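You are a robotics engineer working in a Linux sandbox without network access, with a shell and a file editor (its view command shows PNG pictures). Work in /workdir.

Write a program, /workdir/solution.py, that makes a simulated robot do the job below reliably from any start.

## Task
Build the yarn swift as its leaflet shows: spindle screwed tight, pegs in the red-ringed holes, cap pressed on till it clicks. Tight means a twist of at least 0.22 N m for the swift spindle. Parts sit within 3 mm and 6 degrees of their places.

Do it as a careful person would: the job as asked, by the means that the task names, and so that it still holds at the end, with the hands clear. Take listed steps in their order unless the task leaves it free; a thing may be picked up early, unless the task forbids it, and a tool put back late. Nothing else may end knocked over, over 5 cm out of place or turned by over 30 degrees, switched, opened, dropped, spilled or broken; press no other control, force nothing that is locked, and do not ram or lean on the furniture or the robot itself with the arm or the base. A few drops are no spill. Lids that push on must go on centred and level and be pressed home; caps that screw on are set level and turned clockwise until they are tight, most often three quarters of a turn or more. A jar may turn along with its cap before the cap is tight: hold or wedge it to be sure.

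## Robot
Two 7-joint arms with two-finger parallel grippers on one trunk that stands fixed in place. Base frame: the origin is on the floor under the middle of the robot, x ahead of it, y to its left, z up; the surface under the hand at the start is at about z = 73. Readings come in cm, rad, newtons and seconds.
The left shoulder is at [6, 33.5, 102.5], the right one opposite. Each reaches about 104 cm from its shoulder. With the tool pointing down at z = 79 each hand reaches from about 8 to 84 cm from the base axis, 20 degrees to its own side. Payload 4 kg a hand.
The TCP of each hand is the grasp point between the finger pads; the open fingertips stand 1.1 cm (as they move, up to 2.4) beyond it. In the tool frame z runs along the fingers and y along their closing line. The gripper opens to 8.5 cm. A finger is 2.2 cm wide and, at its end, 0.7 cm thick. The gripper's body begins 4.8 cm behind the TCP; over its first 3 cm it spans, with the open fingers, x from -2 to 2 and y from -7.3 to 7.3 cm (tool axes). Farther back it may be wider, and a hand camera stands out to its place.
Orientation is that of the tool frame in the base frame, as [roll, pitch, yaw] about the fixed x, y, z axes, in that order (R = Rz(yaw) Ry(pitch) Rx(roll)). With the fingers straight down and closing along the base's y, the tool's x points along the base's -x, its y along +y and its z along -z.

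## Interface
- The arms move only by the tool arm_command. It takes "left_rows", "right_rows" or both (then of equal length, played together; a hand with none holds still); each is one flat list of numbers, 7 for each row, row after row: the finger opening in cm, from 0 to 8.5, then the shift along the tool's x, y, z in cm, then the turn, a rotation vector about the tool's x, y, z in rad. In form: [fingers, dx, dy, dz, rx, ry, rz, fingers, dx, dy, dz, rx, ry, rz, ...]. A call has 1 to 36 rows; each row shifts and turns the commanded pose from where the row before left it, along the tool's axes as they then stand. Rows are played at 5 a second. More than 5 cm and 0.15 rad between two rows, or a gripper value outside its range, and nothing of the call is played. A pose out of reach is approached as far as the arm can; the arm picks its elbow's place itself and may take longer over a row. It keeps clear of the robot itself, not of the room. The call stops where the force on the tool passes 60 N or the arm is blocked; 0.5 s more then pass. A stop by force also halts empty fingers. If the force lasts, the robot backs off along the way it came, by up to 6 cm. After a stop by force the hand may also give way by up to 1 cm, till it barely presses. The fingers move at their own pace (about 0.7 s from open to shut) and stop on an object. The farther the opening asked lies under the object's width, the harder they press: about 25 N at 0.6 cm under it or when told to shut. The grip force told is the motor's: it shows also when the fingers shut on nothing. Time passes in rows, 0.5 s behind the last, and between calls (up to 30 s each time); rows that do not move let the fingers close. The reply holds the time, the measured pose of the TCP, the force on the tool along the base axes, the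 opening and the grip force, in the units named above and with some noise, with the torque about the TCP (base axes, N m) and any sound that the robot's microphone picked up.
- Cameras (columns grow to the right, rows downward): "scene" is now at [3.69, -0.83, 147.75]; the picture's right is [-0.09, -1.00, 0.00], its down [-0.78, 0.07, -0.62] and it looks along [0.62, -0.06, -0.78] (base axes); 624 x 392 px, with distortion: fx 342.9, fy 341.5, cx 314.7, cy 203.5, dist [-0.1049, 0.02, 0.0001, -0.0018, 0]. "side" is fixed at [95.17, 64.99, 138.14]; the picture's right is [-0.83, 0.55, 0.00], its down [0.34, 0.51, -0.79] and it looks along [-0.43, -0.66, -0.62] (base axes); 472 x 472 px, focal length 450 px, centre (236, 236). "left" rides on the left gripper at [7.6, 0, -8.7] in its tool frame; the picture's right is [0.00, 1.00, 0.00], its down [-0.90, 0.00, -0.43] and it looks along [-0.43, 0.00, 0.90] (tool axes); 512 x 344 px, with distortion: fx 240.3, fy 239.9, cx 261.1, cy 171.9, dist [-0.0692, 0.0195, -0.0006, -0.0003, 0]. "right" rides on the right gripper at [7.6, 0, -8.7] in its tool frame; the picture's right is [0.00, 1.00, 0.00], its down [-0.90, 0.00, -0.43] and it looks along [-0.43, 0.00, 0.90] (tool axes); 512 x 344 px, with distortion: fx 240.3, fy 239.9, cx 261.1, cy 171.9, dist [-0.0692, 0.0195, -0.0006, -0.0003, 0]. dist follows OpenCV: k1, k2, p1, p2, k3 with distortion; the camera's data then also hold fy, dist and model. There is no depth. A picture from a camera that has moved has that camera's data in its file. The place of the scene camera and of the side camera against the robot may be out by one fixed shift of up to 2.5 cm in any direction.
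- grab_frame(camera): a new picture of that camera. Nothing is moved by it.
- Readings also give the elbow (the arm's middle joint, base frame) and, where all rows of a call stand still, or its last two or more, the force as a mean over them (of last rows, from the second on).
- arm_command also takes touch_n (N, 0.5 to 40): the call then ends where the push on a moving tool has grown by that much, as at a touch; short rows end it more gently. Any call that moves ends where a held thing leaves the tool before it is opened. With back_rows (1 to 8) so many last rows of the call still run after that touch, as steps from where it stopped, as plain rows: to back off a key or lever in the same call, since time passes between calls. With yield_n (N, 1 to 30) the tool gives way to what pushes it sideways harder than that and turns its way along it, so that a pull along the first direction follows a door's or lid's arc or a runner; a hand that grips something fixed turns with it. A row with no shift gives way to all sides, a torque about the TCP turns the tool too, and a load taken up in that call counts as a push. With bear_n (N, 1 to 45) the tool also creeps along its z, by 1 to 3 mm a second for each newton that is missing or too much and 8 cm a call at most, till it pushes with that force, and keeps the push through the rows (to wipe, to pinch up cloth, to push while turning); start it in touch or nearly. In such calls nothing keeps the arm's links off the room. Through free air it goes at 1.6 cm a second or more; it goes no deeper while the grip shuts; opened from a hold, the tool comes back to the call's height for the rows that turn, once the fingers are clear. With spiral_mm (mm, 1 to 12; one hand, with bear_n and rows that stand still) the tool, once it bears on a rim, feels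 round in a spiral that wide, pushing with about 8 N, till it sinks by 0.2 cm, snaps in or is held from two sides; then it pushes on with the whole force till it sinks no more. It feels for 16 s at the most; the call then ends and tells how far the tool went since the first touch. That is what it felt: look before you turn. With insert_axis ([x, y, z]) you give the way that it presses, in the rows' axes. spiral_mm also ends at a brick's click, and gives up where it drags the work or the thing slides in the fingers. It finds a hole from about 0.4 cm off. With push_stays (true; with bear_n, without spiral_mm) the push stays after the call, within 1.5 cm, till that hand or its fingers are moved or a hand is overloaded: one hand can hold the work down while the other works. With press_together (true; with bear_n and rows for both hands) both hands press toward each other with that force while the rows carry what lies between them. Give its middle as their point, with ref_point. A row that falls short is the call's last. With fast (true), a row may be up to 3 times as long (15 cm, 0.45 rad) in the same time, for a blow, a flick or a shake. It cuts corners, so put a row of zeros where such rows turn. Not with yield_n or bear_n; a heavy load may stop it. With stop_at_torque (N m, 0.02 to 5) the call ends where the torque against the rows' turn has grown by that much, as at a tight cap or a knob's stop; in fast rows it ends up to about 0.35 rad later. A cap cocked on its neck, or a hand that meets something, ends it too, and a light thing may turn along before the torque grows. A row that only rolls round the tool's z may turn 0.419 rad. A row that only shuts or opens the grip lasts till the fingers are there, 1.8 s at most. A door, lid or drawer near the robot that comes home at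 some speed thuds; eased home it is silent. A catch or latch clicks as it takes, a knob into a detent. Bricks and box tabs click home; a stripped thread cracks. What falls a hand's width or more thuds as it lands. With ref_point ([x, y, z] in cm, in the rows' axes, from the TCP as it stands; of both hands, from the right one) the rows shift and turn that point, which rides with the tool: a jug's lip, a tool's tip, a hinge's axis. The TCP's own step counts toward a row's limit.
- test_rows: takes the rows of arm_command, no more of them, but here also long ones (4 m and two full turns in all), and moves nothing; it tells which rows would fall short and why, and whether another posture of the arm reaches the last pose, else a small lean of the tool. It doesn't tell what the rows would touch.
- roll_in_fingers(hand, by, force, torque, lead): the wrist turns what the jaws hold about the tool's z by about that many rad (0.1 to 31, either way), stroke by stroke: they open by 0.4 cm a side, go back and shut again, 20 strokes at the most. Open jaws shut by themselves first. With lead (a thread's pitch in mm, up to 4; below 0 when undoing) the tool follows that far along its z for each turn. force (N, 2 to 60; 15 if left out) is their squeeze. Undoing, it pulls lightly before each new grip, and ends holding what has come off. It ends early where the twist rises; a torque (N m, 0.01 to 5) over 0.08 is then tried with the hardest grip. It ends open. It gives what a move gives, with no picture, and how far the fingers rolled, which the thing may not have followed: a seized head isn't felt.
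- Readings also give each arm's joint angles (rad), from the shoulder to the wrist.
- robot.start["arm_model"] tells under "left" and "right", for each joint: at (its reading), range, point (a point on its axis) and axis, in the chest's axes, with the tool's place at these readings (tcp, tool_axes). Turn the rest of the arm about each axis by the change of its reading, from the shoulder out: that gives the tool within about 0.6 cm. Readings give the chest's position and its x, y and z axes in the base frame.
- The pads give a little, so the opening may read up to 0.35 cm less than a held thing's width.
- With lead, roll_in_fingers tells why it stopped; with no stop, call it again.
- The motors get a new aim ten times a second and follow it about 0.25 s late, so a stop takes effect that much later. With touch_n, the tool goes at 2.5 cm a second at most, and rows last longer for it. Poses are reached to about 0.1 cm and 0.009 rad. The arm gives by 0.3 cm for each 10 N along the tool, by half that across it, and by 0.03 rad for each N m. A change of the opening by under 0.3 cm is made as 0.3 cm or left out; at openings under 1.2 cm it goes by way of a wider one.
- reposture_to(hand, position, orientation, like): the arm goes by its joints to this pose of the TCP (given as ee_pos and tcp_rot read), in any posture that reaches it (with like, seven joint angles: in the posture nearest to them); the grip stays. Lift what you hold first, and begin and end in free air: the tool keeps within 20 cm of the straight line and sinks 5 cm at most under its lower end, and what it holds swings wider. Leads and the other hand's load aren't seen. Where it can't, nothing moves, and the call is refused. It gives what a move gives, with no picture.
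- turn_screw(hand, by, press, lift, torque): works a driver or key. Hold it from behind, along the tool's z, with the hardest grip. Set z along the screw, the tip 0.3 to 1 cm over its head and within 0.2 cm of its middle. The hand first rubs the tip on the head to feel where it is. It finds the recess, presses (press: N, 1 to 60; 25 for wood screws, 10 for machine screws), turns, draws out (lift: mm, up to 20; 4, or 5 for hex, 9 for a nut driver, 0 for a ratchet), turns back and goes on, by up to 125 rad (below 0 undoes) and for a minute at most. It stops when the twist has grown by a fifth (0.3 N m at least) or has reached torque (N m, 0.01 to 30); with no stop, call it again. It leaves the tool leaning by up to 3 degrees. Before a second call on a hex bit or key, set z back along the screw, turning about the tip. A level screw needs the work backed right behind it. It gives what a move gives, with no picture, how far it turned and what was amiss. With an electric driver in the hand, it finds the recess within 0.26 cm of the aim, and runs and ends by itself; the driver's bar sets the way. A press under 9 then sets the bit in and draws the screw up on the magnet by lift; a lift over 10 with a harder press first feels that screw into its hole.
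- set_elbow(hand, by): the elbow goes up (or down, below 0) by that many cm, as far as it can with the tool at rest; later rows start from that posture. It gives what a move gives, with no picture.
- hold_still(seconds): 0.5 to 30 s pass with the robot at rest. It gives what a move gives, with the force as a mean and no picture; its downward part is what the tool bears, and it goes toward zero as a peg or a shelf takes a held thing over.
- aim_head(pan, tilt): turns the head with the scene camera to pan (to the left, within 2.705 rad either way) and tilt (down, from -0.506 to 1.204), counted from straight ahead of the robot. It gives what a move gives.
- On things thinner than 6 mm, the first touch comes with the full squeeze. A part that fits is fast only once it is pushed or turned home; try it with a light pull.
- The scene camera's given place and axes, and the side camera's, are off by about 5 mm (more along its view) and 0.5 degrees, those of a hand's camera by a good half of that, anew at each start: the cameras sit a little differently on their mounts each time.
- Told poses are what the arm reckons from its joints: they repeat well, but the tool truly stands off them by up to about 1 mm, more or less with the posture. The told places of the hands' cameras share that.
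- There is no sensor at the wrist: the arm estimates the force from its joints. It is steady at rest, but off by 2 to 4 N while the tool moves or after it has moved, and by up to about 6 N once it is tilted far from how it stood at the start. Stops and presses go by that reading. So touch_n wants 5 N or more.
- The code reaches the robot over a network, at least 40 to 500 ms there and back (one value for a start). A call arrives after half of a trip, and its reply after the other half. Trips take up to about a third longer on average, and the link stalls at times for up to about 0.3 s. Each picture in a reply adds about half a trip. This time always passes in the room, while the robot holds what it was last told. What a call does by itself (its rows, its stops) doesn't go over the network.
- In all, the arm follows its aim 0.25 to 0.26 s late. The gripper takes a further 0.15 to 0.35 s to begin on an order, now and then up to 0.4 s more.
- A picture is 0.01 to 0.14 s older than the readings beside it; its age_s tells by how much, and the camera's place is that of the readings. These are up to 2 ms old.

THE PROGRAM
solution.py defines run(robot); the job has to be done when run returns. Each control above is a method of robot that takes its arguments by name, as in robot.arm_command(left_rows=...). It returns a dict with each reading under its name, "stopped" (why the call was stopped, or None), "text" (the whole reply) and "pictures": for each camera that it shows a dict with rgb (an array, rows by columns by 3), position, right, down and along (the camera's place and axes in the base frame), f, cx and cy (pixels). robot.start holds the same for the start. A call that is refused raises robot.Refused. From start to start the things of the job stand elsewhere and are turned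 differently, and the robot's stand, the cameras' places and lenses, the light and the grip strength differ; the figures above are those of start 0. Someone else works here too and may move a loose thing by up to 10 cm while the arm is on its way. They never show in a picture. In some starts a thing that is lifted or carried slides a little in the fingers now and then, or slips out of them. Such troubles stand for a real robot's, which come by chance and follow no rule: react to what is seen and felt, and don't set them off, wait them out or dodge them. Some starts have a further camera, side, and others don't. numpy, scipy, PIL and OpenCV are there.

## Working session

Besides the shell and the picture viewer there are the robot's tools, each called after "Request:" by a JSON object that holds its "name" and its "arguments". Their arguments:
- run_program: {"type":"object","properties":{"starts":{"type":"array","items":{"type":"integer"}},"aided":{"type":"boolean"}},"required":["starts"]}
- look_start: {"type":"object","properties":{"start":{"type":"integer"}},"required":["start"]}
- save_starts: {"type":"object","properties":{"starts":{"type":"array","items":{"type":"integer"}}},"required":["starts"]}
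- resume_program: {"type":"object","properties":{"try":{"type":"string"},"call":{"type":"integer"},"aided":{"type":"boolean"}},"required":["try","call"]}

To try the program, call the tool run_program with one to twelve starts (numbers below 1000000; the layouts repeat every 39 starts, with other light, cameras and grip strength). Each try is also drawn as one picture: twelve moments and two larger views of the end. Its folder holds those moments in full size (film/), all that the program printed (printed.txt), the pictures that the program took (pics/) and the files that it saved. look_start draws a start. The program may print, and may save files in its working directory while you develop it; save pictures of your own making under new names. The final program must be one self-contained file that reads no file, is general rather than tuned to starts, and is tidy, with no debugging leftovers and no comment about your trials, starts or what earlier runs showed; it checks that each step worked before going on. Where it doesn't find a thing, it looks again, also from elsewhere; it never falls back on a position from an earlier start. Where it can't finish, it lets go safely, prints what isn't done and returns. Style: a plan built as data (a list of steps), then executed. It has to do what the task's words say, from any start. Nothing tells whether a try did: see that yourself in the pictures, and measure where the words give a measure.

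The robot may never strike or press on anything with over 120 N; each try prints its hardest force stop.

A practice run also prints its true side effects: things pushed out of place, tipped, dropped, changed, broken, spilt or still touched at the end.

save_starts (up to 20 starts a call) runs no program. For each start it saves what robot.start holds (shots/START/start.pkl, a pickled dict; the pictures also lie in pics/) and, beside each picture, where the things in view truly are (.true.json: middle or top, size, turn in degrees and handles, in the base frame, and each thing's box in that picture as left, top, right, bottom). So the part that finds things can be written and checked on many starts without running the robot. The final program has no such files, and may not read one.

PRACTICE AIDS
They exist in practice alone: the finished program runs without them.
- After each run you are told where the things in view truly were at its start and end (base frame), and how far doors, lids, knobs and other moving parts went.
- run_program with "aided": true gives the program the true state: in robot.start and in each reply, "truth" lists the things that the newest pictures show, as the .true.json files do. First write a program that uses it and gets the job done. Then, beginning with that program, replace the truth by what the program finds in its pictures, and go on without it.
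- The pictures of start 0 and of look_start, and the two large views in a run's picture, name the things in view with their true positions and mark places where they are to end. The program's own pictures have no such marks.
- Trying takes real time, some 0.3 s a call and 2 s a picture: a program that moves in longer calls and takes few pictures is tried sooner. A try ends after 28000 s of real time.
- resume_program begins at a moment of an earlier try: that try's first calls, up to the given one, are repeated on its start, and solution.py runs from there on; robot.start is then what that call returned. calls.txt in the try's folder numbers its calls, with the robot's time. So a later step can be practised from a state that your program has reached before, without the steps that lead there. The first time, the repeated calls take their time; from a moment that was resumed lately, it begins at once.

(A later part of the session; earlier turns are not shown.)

Request:
{"name": "run_program", "arguments": {"starts": [0,1,3,4,10,12,14,18,22,23,30,38]}}

```text
start 0: the program ran to its end; ended at 11 s after 12 calls; force stops 0; side effects: none; picture: runs/005_start0/film.png
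truly, at the start (base frame, cm): swift foot middle [64.9, 0.1, 74.9], turned -71.0 degrees; short cross bar middle [74.4, 18.9, 74.9], turned 92.0 degrees; white nylon washer middle [60.1, 31.4, 74.9], turned -89.0 degrees; dark swift arm middle [50.5, 18.1, 74.7], turned -89.0 degrees; pale swift arm middle [51.6, -25.9, 74.7], turned -89.0 degrees; skein peg middle [66.7, -28.5, 78.9], turned -89.0 degrees; skein peg middle [66.9, -37.5, 78.9], turned -89.0 degrees; skein peg middle [74.7, -28.3, 78.9], turned -89.0 degrees; skein peg middle [74.9, -37.3, 78.9], turned -89.0 degrees; swift spindle middle [72.6, 36.9, 76.0], turned 174.0 degrees; red spindle cap middle [61.2, -17.0, 75.2], turned -147.0 degrees; green work board middle [75.0, -3.3, 74.4], turned -89.0 degrees
truly, at the end (base frame, cm): swift foot middle [64.9, 0.1, 74.9], turned -71.0 degrees; short cross bar middle [74.4, 18.9, 74.9], turned 92.0 degrees; white nylon washer middle [60.1, 31.4, 74.9], turned -89.0 degrees; dark swift arm middle [50.5, 18.1, 74.7], turned -89.0 degrees; pale swift arm middle [51.6, -25.9, 74.7], turned -89.0 degrees; skein peg middle [66.7, -28.5, 78.9], turned -89.0 degrees; skein peg middle [66.9, -37.5, 78.9], turned -89.0 degrees; skein peg middle [74.7, -28.3, 78.9], turned -89.0 degrees; skein peg middle [74.9, -37.3, 78.9], turned -89.0 degrees; swift spindle middle [72.6, 36.9, 76.0], turned 174.0 degrees; red spindle cap middle [61.2, -17.0, 75.2], turned -147.0 degrees; green work board middle [75.0, -3.3, 74.4], turned -89.0 degrees
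None [-0.108, 0.129, -0.421, 1.677, 0.19, 1.183, 2.431] [-0.764, 0.454, -1.499, 1.662, 0.651, 1.372, 1.979]
None [0.019, 0.442, -0.206, 1.29, 0.094, 1.422, 1.351] [-0.391, 0.606, -0.993, 1.274, 0.497, 1.513, 1.031]
None [0.171, 0.26, 0.038, 1.588, -0.023, 1.115, 0.044] [-0.368, 0.337, -0.703, 1.574, 0.257, 1.138, -0.201]
None [0.086, 0.367, -0.257, 1.866, 0.117, 0.922, 1.18] [-0.386, 0.546, -0.976, 1.841, 0.527, 1.04, 0.768]

start 1: the program ran to its end; ended at 15 s after 12 calls; force stops 0; side effects: none; picture: runs/005_start1/film.png
truly, at the start (base frame, cm): swift foot middle [58.0, 9.1, 74.9], turned 73.0 degrees; short cross bar middle [57.2, 22.0, 74.9], turned 2.0 degrees; white nylon washer middle [50.5, 31.8, 74.9], turned -88.0 degrees; dark swift arm middle [40.8, 18.6, 74.7], turned -88.0 degrees; pale swift arm middle [42.0, -25.4, 74.7], turned -88.0 degrees; skein peg middle [57.0, -28.0, 78.9], turned -88.0 degrees; skein peg middle [57.3, -37.0, 78.9], turned -88.0 degrees; skein peg middle [65.0, -27.8, 78.9], turned -88.0 degrees; skein peg middle [65.3, -36.8, 78.9], turned -88.0 degrees; swift spindle middle [57.2, 32.8, 76.1], turned 146.0 degrees; red spindle cap middle [69.7, -12.5, 75.2], turned -104.0 degrees; green work board middle [65.4, -2.8, 74.4], turned -88.0 degrees; yarn swift leaflet middle [84.4, -2.3, 87.2], turned -88.0 degrees; red jumper middle [52.5, -62.4, 75.3], its own corners (two of the hem, then the upper outer ends) [[49.4, -56.2, 73.3], [61.4, -71.1, 73.3], [52.9, -69.6, 76.5], [49.7, -60.5, 73.1]], the middle of its top edge [58.8, -62.4, 73.4], 18% lying open
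truly, at the end (base frame, cm): swift foot middle [58.0, 9.1, 74.9], turned 73.0 degrees; short cross bar middle [57.2, 22.0, 74.9], turned 2.0 degrees; white nylon washer middle [50.5, 31.8, 74.9], turned -88.0 degrees; dark swift arm middle [40.8, 18.6, 74.7], turned -88.0 degrees; pale swift arm middle [42.0, -25.4, 74.7], turned -88.0 degrees; skein peg middle [57.0, -28.0, 78.9], turned -88.0 degrees; skein peg middle [57.3, -37.0, 78.9], turned -88.0 degrees; skein peg middle [65.0, -27.8, 78.9], turned -88.0 degrees; skein peg middle [65.3, -36.8, 78.9], turned -88.0 degrees; swift spindle middle [57.2, 32.8, 76.1], turned 146.0 degrees; red spindle cap middle [69.7, -12.5, 75.2], turned -104.0 degrees; green work board middle [65.4, -2.8, 74.4], turned -88.0 degrees; red jumper middle [52.5, -62.4, 75.3], its own corners (two of the hem, then the upper outer ends) [[49.4, -56.2, 73.3], [61.4, -71.1, 73.3], [52.9, -69.6, 76.5], [49.7, -60.5, 73.1]], the middle of its top edge [58.8, -62.4, 73.4], 18% lying open
None [-0.258, 0.143, -0.597, 1.676, 0.229, 1.189, 2.4] [-0.766, 0.449, -1.489, 1.66, 0.639, 1.365, 1.991]
None [-0.07, 0.459, -0.351, 1.283, 0.155, 1.431, 1.295] [-0.38, 0.602, -0.981, 1.271, 0.492, 1.515, 1.03]
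None [0.068, 0.265, -0.096, 1.585, 0.021, 1.117, 0.009] [-0.365, 0.335, -0.696, 1.571, 0.251, 1.14, -0.194]
None [0.0, 0.382, -0.379, 1.862, 0.18, 0.927, 1.11] [-0.384, 0.545, -0.969, 1.843, 0.522, 1.033, 0.777]

start 3: the program ran to its end; ended at 10 s after 12 calls; force stops 0; side effects: none; picture: runs/005_start3/film.png
truly, at the start (base frame, cm): swift foot middle [64.4, 8.0, 74.9], turned -94.0 degrees; short cross bar middle [77.9, 19.8, 74.9], turned 76.0 degrees; white nylon washer middle [60.5, 31.7, 74.9], turned -90.0 degrees; dark swift arm middle [50.5, 18.7, 74.7], turned -90.0 degrees; pale swift arm middle [54.5, -31.3, 74.7], turned -76.0 degrees; skein peg middle [65.3, -28.3, 78.9], turned -90.0 degrees; skein peg middle [65.3, -37.3, 78.9], turned -90.0 degrees; skein peg middle [73.3, -28.4, 78.9], turned -90.0 degrees; skein peg middle [73.3, -37.4, 78.9], turned -90.0 degrees; swift spindle middle [62.2, 38.4, 76.0], turned -27.0 degrees; red spindle cap middle [68.0, -45.0, 75.2], turned 20.0 degrees; green work board middle [74.4, -3.4, 74.4], turned -90.0 degrees; red jumper middle [62.5, -62.4, 75.3], its own corners (two of the hem, then the upper outer ends) [[59.4, -56.2, 73.3], [71.4, -71.1, 73.3], [62.9, -69.6, 76.5], [59.7, -60.5, 73.1]], the middle of its top edge [68.8, -62.4, 73.4], 18% lying open
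truly, at the end (base frame, cm): swift foot middle [64.4, 8.0, 74.9], turned -94.0 degrees; short cross bar middle [77.9, 19.8, 74.9], turned 76.0 degrees; white nylon washer middle [60.5, 31.7, 74.9], turned -90.0 degrees; dark swift arm middle [50.5, 18.7, 74.7], turned -90.0 degrees; pale swift arm middle [54.5, -31.3, 74.7], turned -76.0 degrees; skein peg middle [65.3, -28.3, 78.9], turned -90.0 degrees; skein peg middle [65.3, -37.3, 78.9], turned -90.0 degrees; skein peg middle [73.3, -28.4, 78.9], turned -90.0 degrees; skein peg middle [73.3, -37.4, 78.9], turned -90.0 degrees; swift spindle middle [62.2, 38.4, 76.0], turned -27.0 degrees; red spindle cap middle [68.0, -45.0, 75.2], turned 20.0 degrees
None [-0.145, 0.131, -0.463, 1.679, 0.199, 1.182, 2.421] [1.332, 0.709, 1.93, 1.719, -0.714, 1.482, -2.885]
None [-0.058, 0.29, -0.377, 1.499, 0.211, 1.311, 1.897] [0.939, 1.147, 2.239, 1.56, -1.101, 2.049, -3.063]
None [-0.051, 0.288, -0.356, 1.499, 0.192, 1.304, 1.784] [0.939, 1.143, 2.239, 1.566, -1.098, 2.047, -3.056]
None [-0.03, 0.295, -0.344, 1.564, 0.185, 1.25, 1.672] [0.942, 1.148, 2.241, 1.573, -1.098, 2.046, -3.061]

start 4: the program ran to its end; ended at 13 s after 12 calls; force stops 0; side effects: none; picture: runs/005_start4/film.png
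truly, at the start (base frame, cm): swift foot middle [41.2, 6.7, 74.9], turned -120.0 degrees; short cross bar middle [42.7, 25.6, 74.9], turned 26.0 degrees; white nylon washer middle [39.4, 35.8, 74.9], turned -93.0 degrees; dark swift arm middle [28.9, 23.2, 74.7], turned -93.0 degrees; pale swift arm middle [26.9, -20.7, 74.7], turned -93.0 degrees; skein peg middle [41.7, -24.4, 78.9], turned -93.0 degrees; skein peg middle [41.3, -33.4, 78.9], turned -93.0 degrees; skein peg middle [49.7, -24.8, 78.9], turned -93.0 degrees; skein peg middle [49.3, -33.7, 78.9], turned -93.0 degrees; swift spindle middle [57.0, 32.3, 76.0], turned -51.0 degrees; red spindle cap middle [55.3, -39.8, 75.2], turned -100.0 degrees; green work board middle [51.8, 0.2, 74.4], turned -93.0 degrees; yarn swift leaflet middle [70.9, -0.7, 87.2], turned -93.0 degrees; red jumper middle [37.5, -57.4, 75.3], its own corners (two of the hem, then the upper outer ends) [[34.4, -51.2, 73.3], [46.4, -66.1, 73.3], [37.9, -64.6, 76.5], [34.7, -55.5, 73.1]], the middle of its top edge [43.8, -57.4, 73.4], 18% lying open
truly, at the end (base frame, cm): swift foot middle [41.2, 6.7, 74.9], turned -120.0 degrees; short cross bar middle [42.7, 25.6, 74.9], turned 26.0 degrees; white nylon washer middle [39.4, 35.8, 74.9], turned -93.0 degrees; dark swift arm middle [28.9, 23.2, 74.7], turned -93.0 degrees; pale swift arm middle [26.9, -20.7, 74.7], turned -93.0 degrees; skein peg middle [41.7, -24.4, 78.9], turned -93.0 degrees; skein peg middle [41.3, -33.4, 78.9], turned -93.0 degrees; skein peg middle [49.7, -24.8, 78.9], turned -93.0 degrees; skein peg middle [49.3, -33.7, 78.9], turned -93.0 degrees; swift spindle middle [57.0, 32.3, 76.0], turned -51.0 degrees; red spindle cap middle [55.3, -39.8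, 75.2], turned -100.0 degrees; green work board middle [51.8, 0.2, 74.4], turned -93.0 degrees; yarn swift leaflet middle [70.9, -0.7, 87.2], turned -93.0 degrees; red jumper middle [37.5, -57.4, 75.3], its own corners (two of the hem, then the upper outer ends) [[34.4, -51.2, 73.3], [46.4, -66.1, 73.3], [37.9, -64.6, 76.5], [34.7, -55.5, 73.1]], the middle of its top edge [43.8, -57.4, 73.4], 18% lying open
None [0.044, 0.115, -0.241, 1.684, 0.159, 1.178, 2.464] [-0.688, 0.293, -1.223, 1.663, 0.457, 1.262, 2.171]
None [0.11, 0.431, -0.049, 1.293, 0.019, 1.417, 1.412] [-0.3, 0.536, -0.777, 1.278, 0.37, 1.47, 1.131]
None [0.29, 0.264, 0.187, 1.588, -0.063, 1.126, 0.089] [-0.234, 0.304, -0.506, 1.576, 0.169, 1.126, -0.127]
None [0.223, 0.356, -0.075, 1.864, 0.035, 0.922, 1.253] [-0.288, 0.476, -0.799, 1.848, 0.408, 0.99, 0.885]

start 10: the program ran to its end; ended at 11 s after 12 calls; force stops 0; side effects: none; picture: runs/005_start10/film.png
truly, at the start (base frame, cm): swift foot middle [65.4, -6.9, 74.9], turned -165.0 degrees; short cross bar middle [60.6, 13.1, 74.9], turned -18.0 degrees; white nylon washer middle [55.3, 27.4, 74.9], turned -91.0 degrees; dark swift arm middle [45.1, 14.5, 74.7], turned -91.0 degrees; pale swift arm middle [42.6, -35.3, 74.7], turned -90.0 degrees; skein peg middle [59.4, -32.7, 78.9], turned -91.0 degrees; skein peg middle [59.2, -41.7, 78.9], turned -91.0 degrees; skein peg middle [67.4, -32.8, 78.9], turned -91.0 degrees; skein peg middle [67.2, -41.8, 78.9], turned -91.0 degrees; swift spindle middle [67.5, 30.0, 76.1], turned 55.0 degrees; red spindle cap middle [55.0, -16.6, 75.2], turned -2.0 degrees; red jumper middle [57.5, -67.4, 75.3], its own corners (two of the hem, then the upper outer ends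) [[54.4, -61.2, 73.3], [66.4, -76.1, 73.3], [57.9, -74.6, 76.5], [54.7, -65.5, 73.1]], the middle of its top edge [63.8, -67.4, 73.4], 18% lying open
truly, at the end (base frame, cm): swift foot middle [65.4, -6.9, 74.9], turned -165.0 degrees; short cross bar middle [60.6, 13.1, 74.9], turned -18.0 degrees; white nylon washer middle [55.3, 27.4, 74.9], turned -91.0 degrees; dark swift arm middle [45.1, 14.5, 74.7], turned -91.0 degrees; pale swift arm middle [42.6, -35.3, 74.7], turned -90.0 degrees; skein peg middle [59.4, -32.7, 78.9], turned -91.0 degrees; skein peg middle [59.2, -41.7, 78.9], turned -91.0 degrees; skein peg middle [67.4, -32.8, 78.9], turned -91.0 degrees; skein peg middle [67.2, -41.8, 78.9], turned -91.0 degrees; swift spindle middle [67.5, 30.0, 76.1], turned 55.0 degrees; red spindle cap middle [55.0, -16.6, 75.2], turned -2.0 degrees; green work board middle [68.7, -7.8, 74.4], turned -91.0 degrees
None [0.56, 0.105, 0.34, 1.698, 0.082, 1.168, 2.543] [1.396, 0.546, 1.78, 1.717, -0.546, 1.346, -3.067]
None [0.539, 0.26, 0.424, 1.531, -0.024, 1.279, 2.117] [0.939, 1.143, 2.238, 1.559, -1.1, 2.051, -3.063]
None [0.541, 0.269, 0.44, 1.525, -0.044, 1.283, 2.011] [0.939, 1.143, 2.236, 1.562, -1.1, 2.049, -3.06]
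None [0.562, 0.276, 0.442, 1.593, -0.052, 1.229, 1.904] [0.948, 1.148, 2.244, 1.581, -1.1, 2.04, -3.06]

start 12: the program ran to its end; ended at 16 s after 12 calls; force stops 0; side effects: none; picture: runs/005_start12/film.png
truly, at the start (base frame, cm): swift foot middle [55.7, 7.7, 74.9], turned -87.0 degrees; short cross bar middle [71.7, 25.1, 74.9], turned 112.0 degrees; white nylon washer middle [55.4, 31.9, 74.9], turned -90.0 degrees; dark swift arm middle [45.4, 18.8, 74.7], turned -90.0 degrees; pale swift arm middle [48.6, -23.4, 74.7], turned 82.0 degrees; skein peg middle [60.5, -28.1, 78.9], turned -90.0 degrees; skein peg middle [60.6, -37.1, 78.9], turned -90.0 degrees; skein peg middle [68.5, -28.1, 78.9], turned -90.0 degrees; skein peg middle [68.6, -37.1, 78.9], turned -90.0 degrees; swift spindle middle [52.7, 37.9, 76.0], turned -44.0 degrees; red spindle cap middle [75.3, -20.2, 75.2], turned 51.0 degrees; green work board middle [69.5, -3.1, 74.4], turned -90.0 degrees; yarn swift leaflet middle [88.6, -3.1, 87.2], turned -90.0 degrees
truly, at the end (base frame, cm): swift foot middle [55.7, 7.7, 74.9], turned -87.0 degrees; short cross bar middle [71.7, 25.1, 74.9], turned 112.0 degrees; white nylon washer middle [55.4, 31.9, 74.9], turned -90.0 degrees; dark swift arm middle [45.4, 18.8, 74.7], turned -90.0 degrees; pale swift arm middle [48.6, -23.4, 74.7], turned 82.0 degrees; skein peg middle [60.5, -28.1, 78.9], turned -90.0 degrees; skein peg middle [60.6, -37.1, 78.9], turned -90.0 degrees; skein peg middle [68.5, -28.1, 78.9], turned -90.0 degrees; skein peg middle [68.6, -37.1, 78.9], turned -90.0 degrees; swift spindle middle [52.7, 37.9, 76.0], turned -44.0 degrees; red spindle cap middle [75.3, -20.2, 75.2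], turned 51.0 degrees; green work board middle [69.5, -3.1, 74.4], turned -90.0 degrees
None [-0.202, 0.138, -0.531, 1.674, 0.213, 1.187, 2.412] [-0.71, 0.321, -1.279, 1.66, 0.49, 1.279, 2.143]
None [-0.04, 0.449, -0.3, 1.286, 0.133, 1.428, 1.325] [-0.316, 0.543, -0.812, 1.279, 0.389, 1.477, 1.115]
None [0.11, 0.264, -0.047, 1.587, 0.009, 1.117, 0.014] [-0.25, 0.307, -0.534, 1.576, 0.185, 1.126, -0.148]
None [0.03, 0.377, -0.335, 1.864, 0.159, 0.925, 1.134] [-0.312, 0.49, -0.836, 1.845, 0.428, 0.998, 0.873]

start 14: the program ran to its end; ended at 13 s after 12 calls; force stops 0; side effects: none; picture: runs/005_start14/film.png
truly, at the start (base frame, cm): swift foot middle [39.2, -7.1, 74.9], turned 88.0 degrees; short cross bar middle [44.6, 24.2, 74.9], turned -174.0 degrees; white nylon washer middle [42.3, 32.3, 74.9], turned -91.0 degrees; dark swift arm middle [28.3, 21.9, 74.7], turned -91.0 degrees; pale swift arm middle [31.7, -24.6, 74.7], turned -91.0 degrees; skein peg middle [46.7, -27.8, 78.9], turned -91.0 degrees; skein peg middle [46.6, -36.8, 78.9], turned -91.0 degrees; skein peg middle [54.7, -27.8, 78.9], turned -91.0 degrees; skein peg middle [54.6, -36.8, 78.9], turned -91.0 degrees; swift spindle middle [34.1, 36.6, 76.0], turned 121.0 degrees; red spindle cap middle [53.3, -19.6, 75.2], turned -117.0 degrees; green work board middle [55.9, -2.9, 74.4], turned -91.0 degrees; yarn swift leaflet middle [75.0, -3.0, 87.2], turned -91.0 degrees; red jumper middle [42.5, -62.4, 75.3], its own corners (two of the hem, then the upper outer ends) [[39.4, -56.2, 73.3], [51.4, -71.1, 73.3], [42.9, -69.6, 76.5], [39.7, -60.5, 73.1]], the middle of its top edge [48.8, -62.4, 73.4], 18% lying open
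truly, at the end (base frame, cm): swift foot middle [39.2, -7.1, 74.9], turned 88.0 degrees; short cross bar middle [44.6, 24.2, 74.9], turned -174.0 degrees; white nylon washer middle [42.3, 32.3, 74.9], turned -91.0 degrees; dark swift arm middle [28.3, 21.9, 74.7], turned -91.0 degrees; pale swift arm middle [31.7, -24.6, 74.7], turned -91.0 degrees; skein peg middle [46.7, -27.8, 78.9], turned -91.0 degrees; skein peg middle [46.6, -36.8, 78.9], turned -91.0 degrees; skein peg middle [54.7, -27.8, 78.9], turned -91.0 degrees; skein peg middle [54.6, -36.8, 78.9], turned -91.0 degrees; swift spindle middle [34.1, 36.6, 76.0], turned 121.0 degrees; red spindle cap middle [53.3, -19.6, 75.2], turned -117.0 degrees; green work board middle [55.9, -2.9, 74.4], turned -91.0 degrees; yarn swift leaflet middle [75.0, -3.0, 87.2], turned -91.0 degrees; red jumper middle [42.5, -62.4, 75.3], its own corners (two of the hem, then the upper outer ends) [[39.4, -56.2, 73.3], [51.4, -71.1, 73.3], [42.9, -69.6, 76.5], [39.7, -60.5, 73.1]], the middle of its top edge [48.8, -62.4, 73.4], 18% lying open
None [0.325, 0.106, 0.075, 1.693, 0.117, 1.173, 2.503] [-0.775, 0.443, -1.491, 1.663, 0.635, 1.356, 1.997]
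None [0.332, 0.429, 0.297, 1.307, -0.117, 1.424, 1.529] [-0.38, 0.602, -0.981, 1.274, 0.497, 1.518, 1.031]
None [0.576, 0.278, 0.578, 1.606, -0.201, 1.131, 0.218] [-0.34, 0.33, -0.668, 1.573, 0.244, 1.134, -0.199]
None [0.449, 0.358, 0.229, 1.869, -0.099, 0.934, 1.391] [-0.403, 0.545, -0.986, 1.85, 0.524, 1.03, 0.78]

start 18: the program ran to its end; ended at 14 s after 12 calls; force stops 0; side effects: none; picture: runs/005_start18/film.png
truly, at the start (base frame, cm): swift foot middle [69.8, -2.5, 74.9], turned 85.0 degrees; short cross bar middle [66.0, 28.0, 74.9], turned 0.0 degrees; white nylon washer middle [59.5, 38.0, 74.9], turned -90.0 degrees; dark swift arm middle [49.5, 25.0, 74.7], turned -90.0 degrees; pale swift arm middle [59.4, -4.4, 74.7], turned 92.0 degrees; skein peg middle [64.5, -22.0, 78.9], turned -90.0 degrees; skein peg middle [64.5, -31.0, 78.9], turned -90.0 degrees; skein peg middle [72.5, -22.0, 78.9], turned -90.0 degrees; skein peg middle [72.5, -31.0, 78.9], turned -90.0 degrees; swift spindle middle [73.0, 36.8, 76.0], turned 91.0 degrees; red spindle cap middle [57.9, -35.6, 75.2], turned -35.0 degrees; green work board middle [73.5, 3.0, 74.4], turned -90.0 degrees; yarn swift leaflet middle [92.6, 3.0, 87.2], turned -90.0 degrees
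truly, at the end (base frame, cm): swift foot middle [69.8, -2.5, 74.9], turned 85.0 degrees; short cross bar middle [66.0, 28.0, 74.9], turned 0.0 degrees; white nylon washer middle [59.5, 38.0, 74.9], turned -90.0 degrees; dark swift arm middle [49.5, 25.0, 74.7], turned -90.0 degrees; pale swift arm middle [59.4, -4.4, 74.7], turned 92.0 degrees; skein peg middle [64.5, -22.0, 78.9], turned -90.0 degrees; skein peg middle [64.5, -31.0, 78.9], turned -90.0 degrees; skein peg middle [72.5, -22.0, 78.9], turned -90.0 degrees; skein peg middle [72.5, -31.0, 78.9], turned -90.0 degrees; swift spindle middle [73.0, 36.8, 76.0], turned 91.0 degrees; red spindle cap middle [57.9, -35.6, 75.2], turned -35.0 degrees; green work board middle [73.5, 3.0, 74.4], turned -90.0 degrees; red jumper middle [62.5, -57.4, 75.3], its own corners (two of the hem, then the upper outer ends) [[59.4, -51.2, 73.3], [71.4, -66.1, 73.3], [62.9, -64.6, 76.5], [59.7, -55.5, 73.1]], the middle of its top edge [68.8, -57.4, 73.4], 18% lying open
None [-0.14, 0.131, -0.456, 1.677, 0.197, 1.183, 2.426] [-0.756, 0.391, -1.41, 1.662, 0.576, 1.325, 2.056]
None [-0.005, 0.438, -0.237, 1.297, 0.103, 1.415, 1.344] [-0.351, 0.574, -0.897, 1.272, 0.44, 1.494, 1.08]
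None [0.154, 0.265, 0.01, 1.58, -0.01, 1.127, 0.037] [-0.304, 0.323, -0.614, 1.569, 0.222, 1.14, -0.175]
None [0.063, 0.375, -0.284, 1.859, 0.126, 0.927, 1.169] [-0.353, 0.515, -0.908, 1.848, 0.478, 1.009, 0.822]

start 22: the program ran to its end; ended at 11 s after 12 calls; force stops 0; side effects: none; picture: runs/005_start22/film.png
truly, at the start (base frame, cm): swift foot middle [69.5, 4.0, 74.9], turned 64.0 degrees; short cross bar middle [69.6, 34.1, 74.9], turned -64.0 degrees; white nylon washer middle [59.2, 42.9, 74.9], turned -91.0 degrees; dark swift arm middle [49.1, 30.0, 74.7], turned -91.0 degrees; pale swift arm middle [52.6, -15.0, 74.7], turned 101.0 degrees; skein peg middle [63.5, -17.2, 78.9], turned -91.0 degrees; skein peg middle [63.4, -26.2, 78.9], turned -91.0 degrees; skein peg middle [71.5, -17.3, 78.9], turned -91.0 degrees; skein peg middle [71.4, -26.3, 78.9], turned -91.0 degrees; swift spindle middle [81.0, 33.6, 76.0], turned -142.0 degrees; red spindle cap middle [77.6, -33.3, 75.2], turned 161.0 degrees; green work board middle [72.8, 7.7, 74.4], turned -91.0 degrees; yarn swift leaflet middle [91.9, 7.4, 87.2], turned -91.0 degrees; red jumper middle [62.5, -52.4, 75.3], its own corners (two of the hem, then the upper outer ends) [[59.4, -46.2, 73.3], [71.4, -61.1, 73.3], [62.9, -59.6, 76.5], [59.7, -50.5, 73.1]], the middle of its top edge [68.8, -52.4, 73.4], 18% lying open
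truly, at the end (base frame, cm): swift foot middle [69.5, 4.0, 74.9], turned 64.0 degrees; short cross bar middle [69.6, 34.1, 74.9], turned -64.0 degrees; white nylon washer middle [59.2, 42.9, 74.9], turned -91.0 degrees; dark swift arm middle [49.1, 30.0, 74.7], turned -91.0 degrees; pale swift arm middle [52.6, -15.0, 74.7], turned 101.0 degrees; skein peg middle [63.5, -17.2, 78.9], turned -91.0 degrees; skein peg middle [63.4, -26.2, 78.9], turned -91.0 degrees; skein peg middle [71.5, -17.3, 78.9], turned -91.0 degrees; skein peg middle [71.4, -26.3, 78.9], turned -91.0 degrees; swift spindle middle [81.0, 33.6, 76.0], turned -142.0 degrees; red spindle cap middle [77.6, -33.3, 75.2], turned 161.0 degrees; green work board middle [72.8, 7.7, 74.4], turned -91.0 degrees; red jumper middle [62.5, -52.4, 75.3], its own corners (two of the hem, then the upper outer ends) [[59.4, -46.2, 73.3], [71.4, -61.1, 73.3], [62.9, -59.6, 76.5], [59.7, -50.5, 73.1]], the middle of its top edge [68.8, -52.4, 73.4], 18% lying open
None [-0.258, 0.143, -0.6, 1.676, 0.232, 1.189, 2.389] [-0.515, 0.201, -0.935, 1.665, 0.325, 1.215, 2.302]
None [-0.072, 0.463, -0.356, 1.278, 0.155, 1.435, 1.304] [-0.213, 0.494, -0.599, 1.283, 0.271, 1.443, 1.21]
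None [0.073, 0.265, -0.096, 1.587, 0.028, 1.115, 0.002] [-0.093, 0.284, -0.314, 1.573, 0.101, 1.127, -0.07]
None [-0.012, 0.38, -0.384, 1.861, 0.171, 0.927, 1.124] [-0.176, 0.426, -0.623, 1.855, 0.305, 0.953, 0.995]

start 23: the program ran to its end; ended at 8 s after 12 calls; force stops 0; side effects: none; picture: runs/005_start23/film.png
truly, at the start (base frame, cm): swift foot middle [71.0, -0.4, 74.9], turned 17.0 degrees; short cross bar middle [70.0, 17.7, 74.9], turned 16.0 degrees; white nylon washer middle [62.0, 26.2, 74.9], turned -91.0 degrees; dark swift arm middle [51.8, 13.3, 74.7], turned -91.0 degrees; pale swift arm middle [79.0, -29.9, 74.7], turned 91.0 degrees; skein peg middle [66.1, -33.9, 78.9], turned -91.0 degrees; skein peg middle [66.0, -42.9, 78.9], turned -91.0 degrees; skein peg middle [74.1, -34.0, 78.9], turned -91.0 degrees; skein peg middle [74.0, -43.0, 78.9], turned -91.0 degrees; swift spindle middle [76.4, 33.0, 76.0], turned -120.0 degrees; red spindle cap middle [72.3, -29.2, 75.2], turned 107.0 degrees; red jumper middle [62.5, -67.4, 75.3], its own corners (two of the hem, then the upper outer ends) [[59.4, -61.2, 73.3], [71.4, -76.1, 73.3], [62.9, -74.6, 76.5], [59.7, -65.5, 73.1]], the middle of its top edge [68.8, -67.4, 73.4], 18% lying open; green work board middle [75.5, -9.0, 74.4], turned -91.0 degrees
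truly, at the end (base frame, cm): swift foot middle [71.0, -0.4, 74.9], turned 17.0 degrees; short cross bar middle [70.0, 17.7, 74.9], turned 16.0 degrees; white nylon washer middle [62.0, 26.2, 74.9], turned -91.0 degrees; dark swift arm middle [51.8, 13.3, 74.7], turned -91.0 degrees; pale swift arm middle [79.0, -29.9, 74.7], turned 91.0 degrees; skein peg middle [66.1, -33.9, 78.9], turned -91.0 degrees; skein peg middle [66.0, -42.9, 78.9], turned -91.0 degrees; skein peg middle [74.1, -34.0, 78.9], turned -91.0 degrees; skein peg middle [74.0, -43.0, 78.9], turned -91.0 degrees; swift spindle middle [76.4, 33.0, 76.0], turned -120.0 degrees; red spindle cap middle [72.3, -29.2, 75.2], turned 107.0 degrees
None [-0.115, 0.131, -0.429, 1.677, 0.194, 1.187, 2.431] [1.4, 0.541, 1.785, 1.719, -0.546, 1.344, -3.056]
None [-0.033, 0.283, -0.344, 1.506, 0.201, 1.302, 1.904] [0.941, 1.148, 2.244, 1.567, -1.105, 2.051, -3.06]
None [-0.028, 0.281, -0.325, 1.504, 0.183, 1.295, 1.794] [0.941, 1.145, 2.244, 1.571, -1.101, 2.049, -3.054]
None [-0.007, 0.293, -0.312, 1.562, 0.171, 1.25, 1.684] [0.942, 1.15, 2.246, 1.578, -1.101, 2.047, -3.06]

start 30: the program ran to its end; ended at 13 s after 12 calls; force stops 0; side effects: none; picture: runs/005_start30/film.png
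truly, at the start (base frame, cm): swift foot middle [68.9, -6.2, 74.9], turned -117.0 degrees; short cross bar middle [78.3, 17.3, 74.9], turned 9.0 degrees; white nylon washer middle [65.1, 22.1, 74.9], turned -91.0 degrees; dark swift arm middle [54.9, 9.2, 74.7], turned -91.0 degrees; pale swift arm middle [56.9, -42.2, 74.7], turned 88.0 degrees; skein peg middle [69.1, -38.0, 78.9], turned -91.0 degrees; skein peg middle [68.9, -47.0, 78.9], turned -91.0 degrees; skein peg middle [77.1, -38.1, 78.9], turned -91.0 degrees; skein peg middle [76.9, -47.1, 78.9], turned -91.0 degrees; swift spindle middle [79.3, 26.2, 76.0], turned 173.0 degrees; red spindle cap middle [68.3, -60.6, 74.3], turned -179.0 degrees; red jumper middle [67.5, -72.4, 75.3], its own corners (two of the hem, then the upper outer ends) [[64.4, -66.2, 73.3], [76.4, -81.1, 73.3], [67.9, -79.6, 76.6], [64.7, -70.5, 73.1]], the middle of its top edge [73.8, -72.4, 73.4], 18% lying open
truly, at the end (base frame, cm): swift foot middle [68.9, -6.2, 74.9], turned -117.0 degrees; short cross bar middle [78.3, 17.3, 74.9], turned 9.0 degrees; white nylon washer middle [65.1, 22.1, 74.9], turned -91.0 degrees; dark swift arm middle [54.9, 9.2, 74.7], turned -91.0 degrees; pale swift arm middle [56.9, -42.2, 74.7], turned 88.0 degrees; skein peg middle [69.1, -38.0, 78.9], turned -91.0 degrees; skein peg middle [68.9, -47.0, 78.9], turned -91.0 degrees; skein peg middle [77.1, -38.1, 78.9], turned -91.0 degrees; skein peg middle [76.9, -47.1, 78.9], turned -91.0 degrees; swift spindle middle [79.3, 26.2, 76.0], turned 173.0 degrees; red spindle cap middle [68.3, -60.6, 74.3], turned -179.0 degrees
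None [0.367, 0.106, 0.122, 1.691, 0.113, 1.175, 2.508] [1.403, 0.545, 1.787, 1.721, -0.55, 1.34, -3.061]
None [0.374, 0.26, 0.199, 1.517, 0.042, 1.288, 2.056] [0.941, 1.148, 2.246, 1.566, -1.103, 2.049, -3.056]
None [0.377, 0.262, 0.216, 1.518, 0.023, 1.281, 1.943] [0.939, 1.148, 2.244, 1.569, -1.103, 2.047, -3.061]
None [0.394, 0.271, 0.22, 1.581, 0.012, 1.232, 1.836] [0.942, 1.15, 2.244, 1.581, -1.103, 2.047, -3.061]

start 38: the program ran to its end; ended at 14 s after 12 calls; force stops 0; side effects: none; picture: runs/005_start38/film.png
truly, at the start (base frame, cm): swift foot middle [70.7, -8.4, 74.9], turned -105.0 degrees; short cross bar middle [54.4, 13.7, 74.9], turned 77.0 degrees; white nylon washer middle [54.5, 28.0, 74.9], turned -90.0 degrees; dark swift arm middle [44.5, 15.0, 74.7], turned -90.0 degrees; pale swift arm middle [52.7, -22.9, 74.7], turned -95.0 degrees; skein peg middle [59.5, -32.0, 78.9], turned -90.0 degrees; skein peg middle [59.5, -41.0, 78.9], turned -90.0 degrees; skein peg middle [67.5, -32.0, 78.9], turned -90.0 degrees; skein peg middle [67.5, -41.0, 78.9], turned -90.0 degrees; swift spindle middle [71.6, 13.7, 76.0], turned 86.0 degrees; red spindle cap middle [77.4, -38.2, 75.2], turned -19.0 degrees; green work board middle [68.5, -7.0, 74.4], turned -90.0 degrees; yarn swift leaflet middle [87.6, -7.0, 87.2], turned -90.0 degrees
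truly, at the end (base frame, cm): swift foot middle [70.7, -8.4, 74.9], turned -105.0 degrees; short cross bar middle [54.4, 13.7, 74.9], turned 77.0 degrees; white nylon washer middle [54.5, 28.0, 74.9], turned -90.0 degrees; dark swift arm middle [44.5, 15.0, 74.7], turned -90.0 degrees; pale swift arm middle [52.7, -22.9, 74.7], turned -95.0 degrees; skein peg middle [59.5, -32.0, 78.9], turned -90.0 degrees; skein peg middle [59.5, -41.0, 78.9], turned -90.0 degrees; skein peg middle [67.5, -32.0, 78.9], turned -90.0 degrees; skein peg middle [67.5, -41.0, 78.9], turned -90.0 degrees; swift spindle middle [71.6, 13.7, 76.0], turned 86.0 degrees; red spindle cap middle [77.4, -38.2, 75.2], turned -19.0 degrees; green work board middle [68.5, -7.0, 74.4], turned -90.0 degrees
None [-0.133, 0.133, -0.452, 1.672, 0.201, 1.192, 2.419] [-0.745, 0.37, -1.374, 1.663, 0.553, 1.307, 2.077]
None [0.002, 0.442, -0.234, 1.292, 0.106, 1.419, 1.34] [-0.344, 0.565, -0.874, 1.272, 0.422, 1.492, 1.089]
None [0.145, 0.26, 0.01, 1.59, -0.019, 1.117, 0.049] [-0.293, 0.318, -0.593, 1.573, 0.211, 1.133, -0.162]
None [0.073, 0.37, -0.278, 1.861, 0.131, 0.93, 1.157] [-0.339, 0.504, -0.885, 1.847, 0.459, 1.007, 0.836]
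```

```bash
ls -l --time-style=full-iso /workdir/runs
```

```text
total 56
drwxr-xr-x 4 agent agent 4096 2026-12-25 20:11:59.563558796 +0000 003_start0
drwxr-xr-x 4 agent agent 4096 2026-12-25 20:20:17.923579816 +0000 004_start0
drwxr-xr-x 4 agent agent 4096 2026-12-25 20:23:44.247588519 +0000 005_start0
drwxr-xr-x 4 agent agent 4096 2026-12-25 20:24:46.471591143 +0000 005_start1
drwxr-xr-x 4 agent agent 4096 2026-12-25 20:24:40.671590898 +0000 005_start10
drwxr-xr-x 4 agent agent 4096 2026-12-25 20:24:55.755591535 +0000 005_start12
drwxr-xr-x 4 agent agent 4096 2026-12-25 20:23:47.363588650 +0000 005_start14
drwxr-xr-x 4 agent agent 4096 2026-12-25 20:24:17.559589924 +0000 005_start18
drwxr-xr-x 4 agent agent 4096 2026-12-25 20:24:12.275589701 +0000 005_start22
drwxr-xr-x 4 agent agent 4096 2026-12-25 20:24:12.503589710 +0000 005_start23
drwxr-xr-x 4 agent agent 4096 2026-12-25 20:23:43.975588507 +0000 005_start3
drwxr-xr-x 4 agent agent 4096 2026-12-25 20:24:26.127590285 +0000 005_start30
drwxr-xr-x 4 agent agent 4096 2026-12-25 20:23:48.595588702 +0000 005_start38
drwxr-xr-x 4 agent agent 4096 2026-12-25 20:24:45.067591084 +0000 005_start4
```

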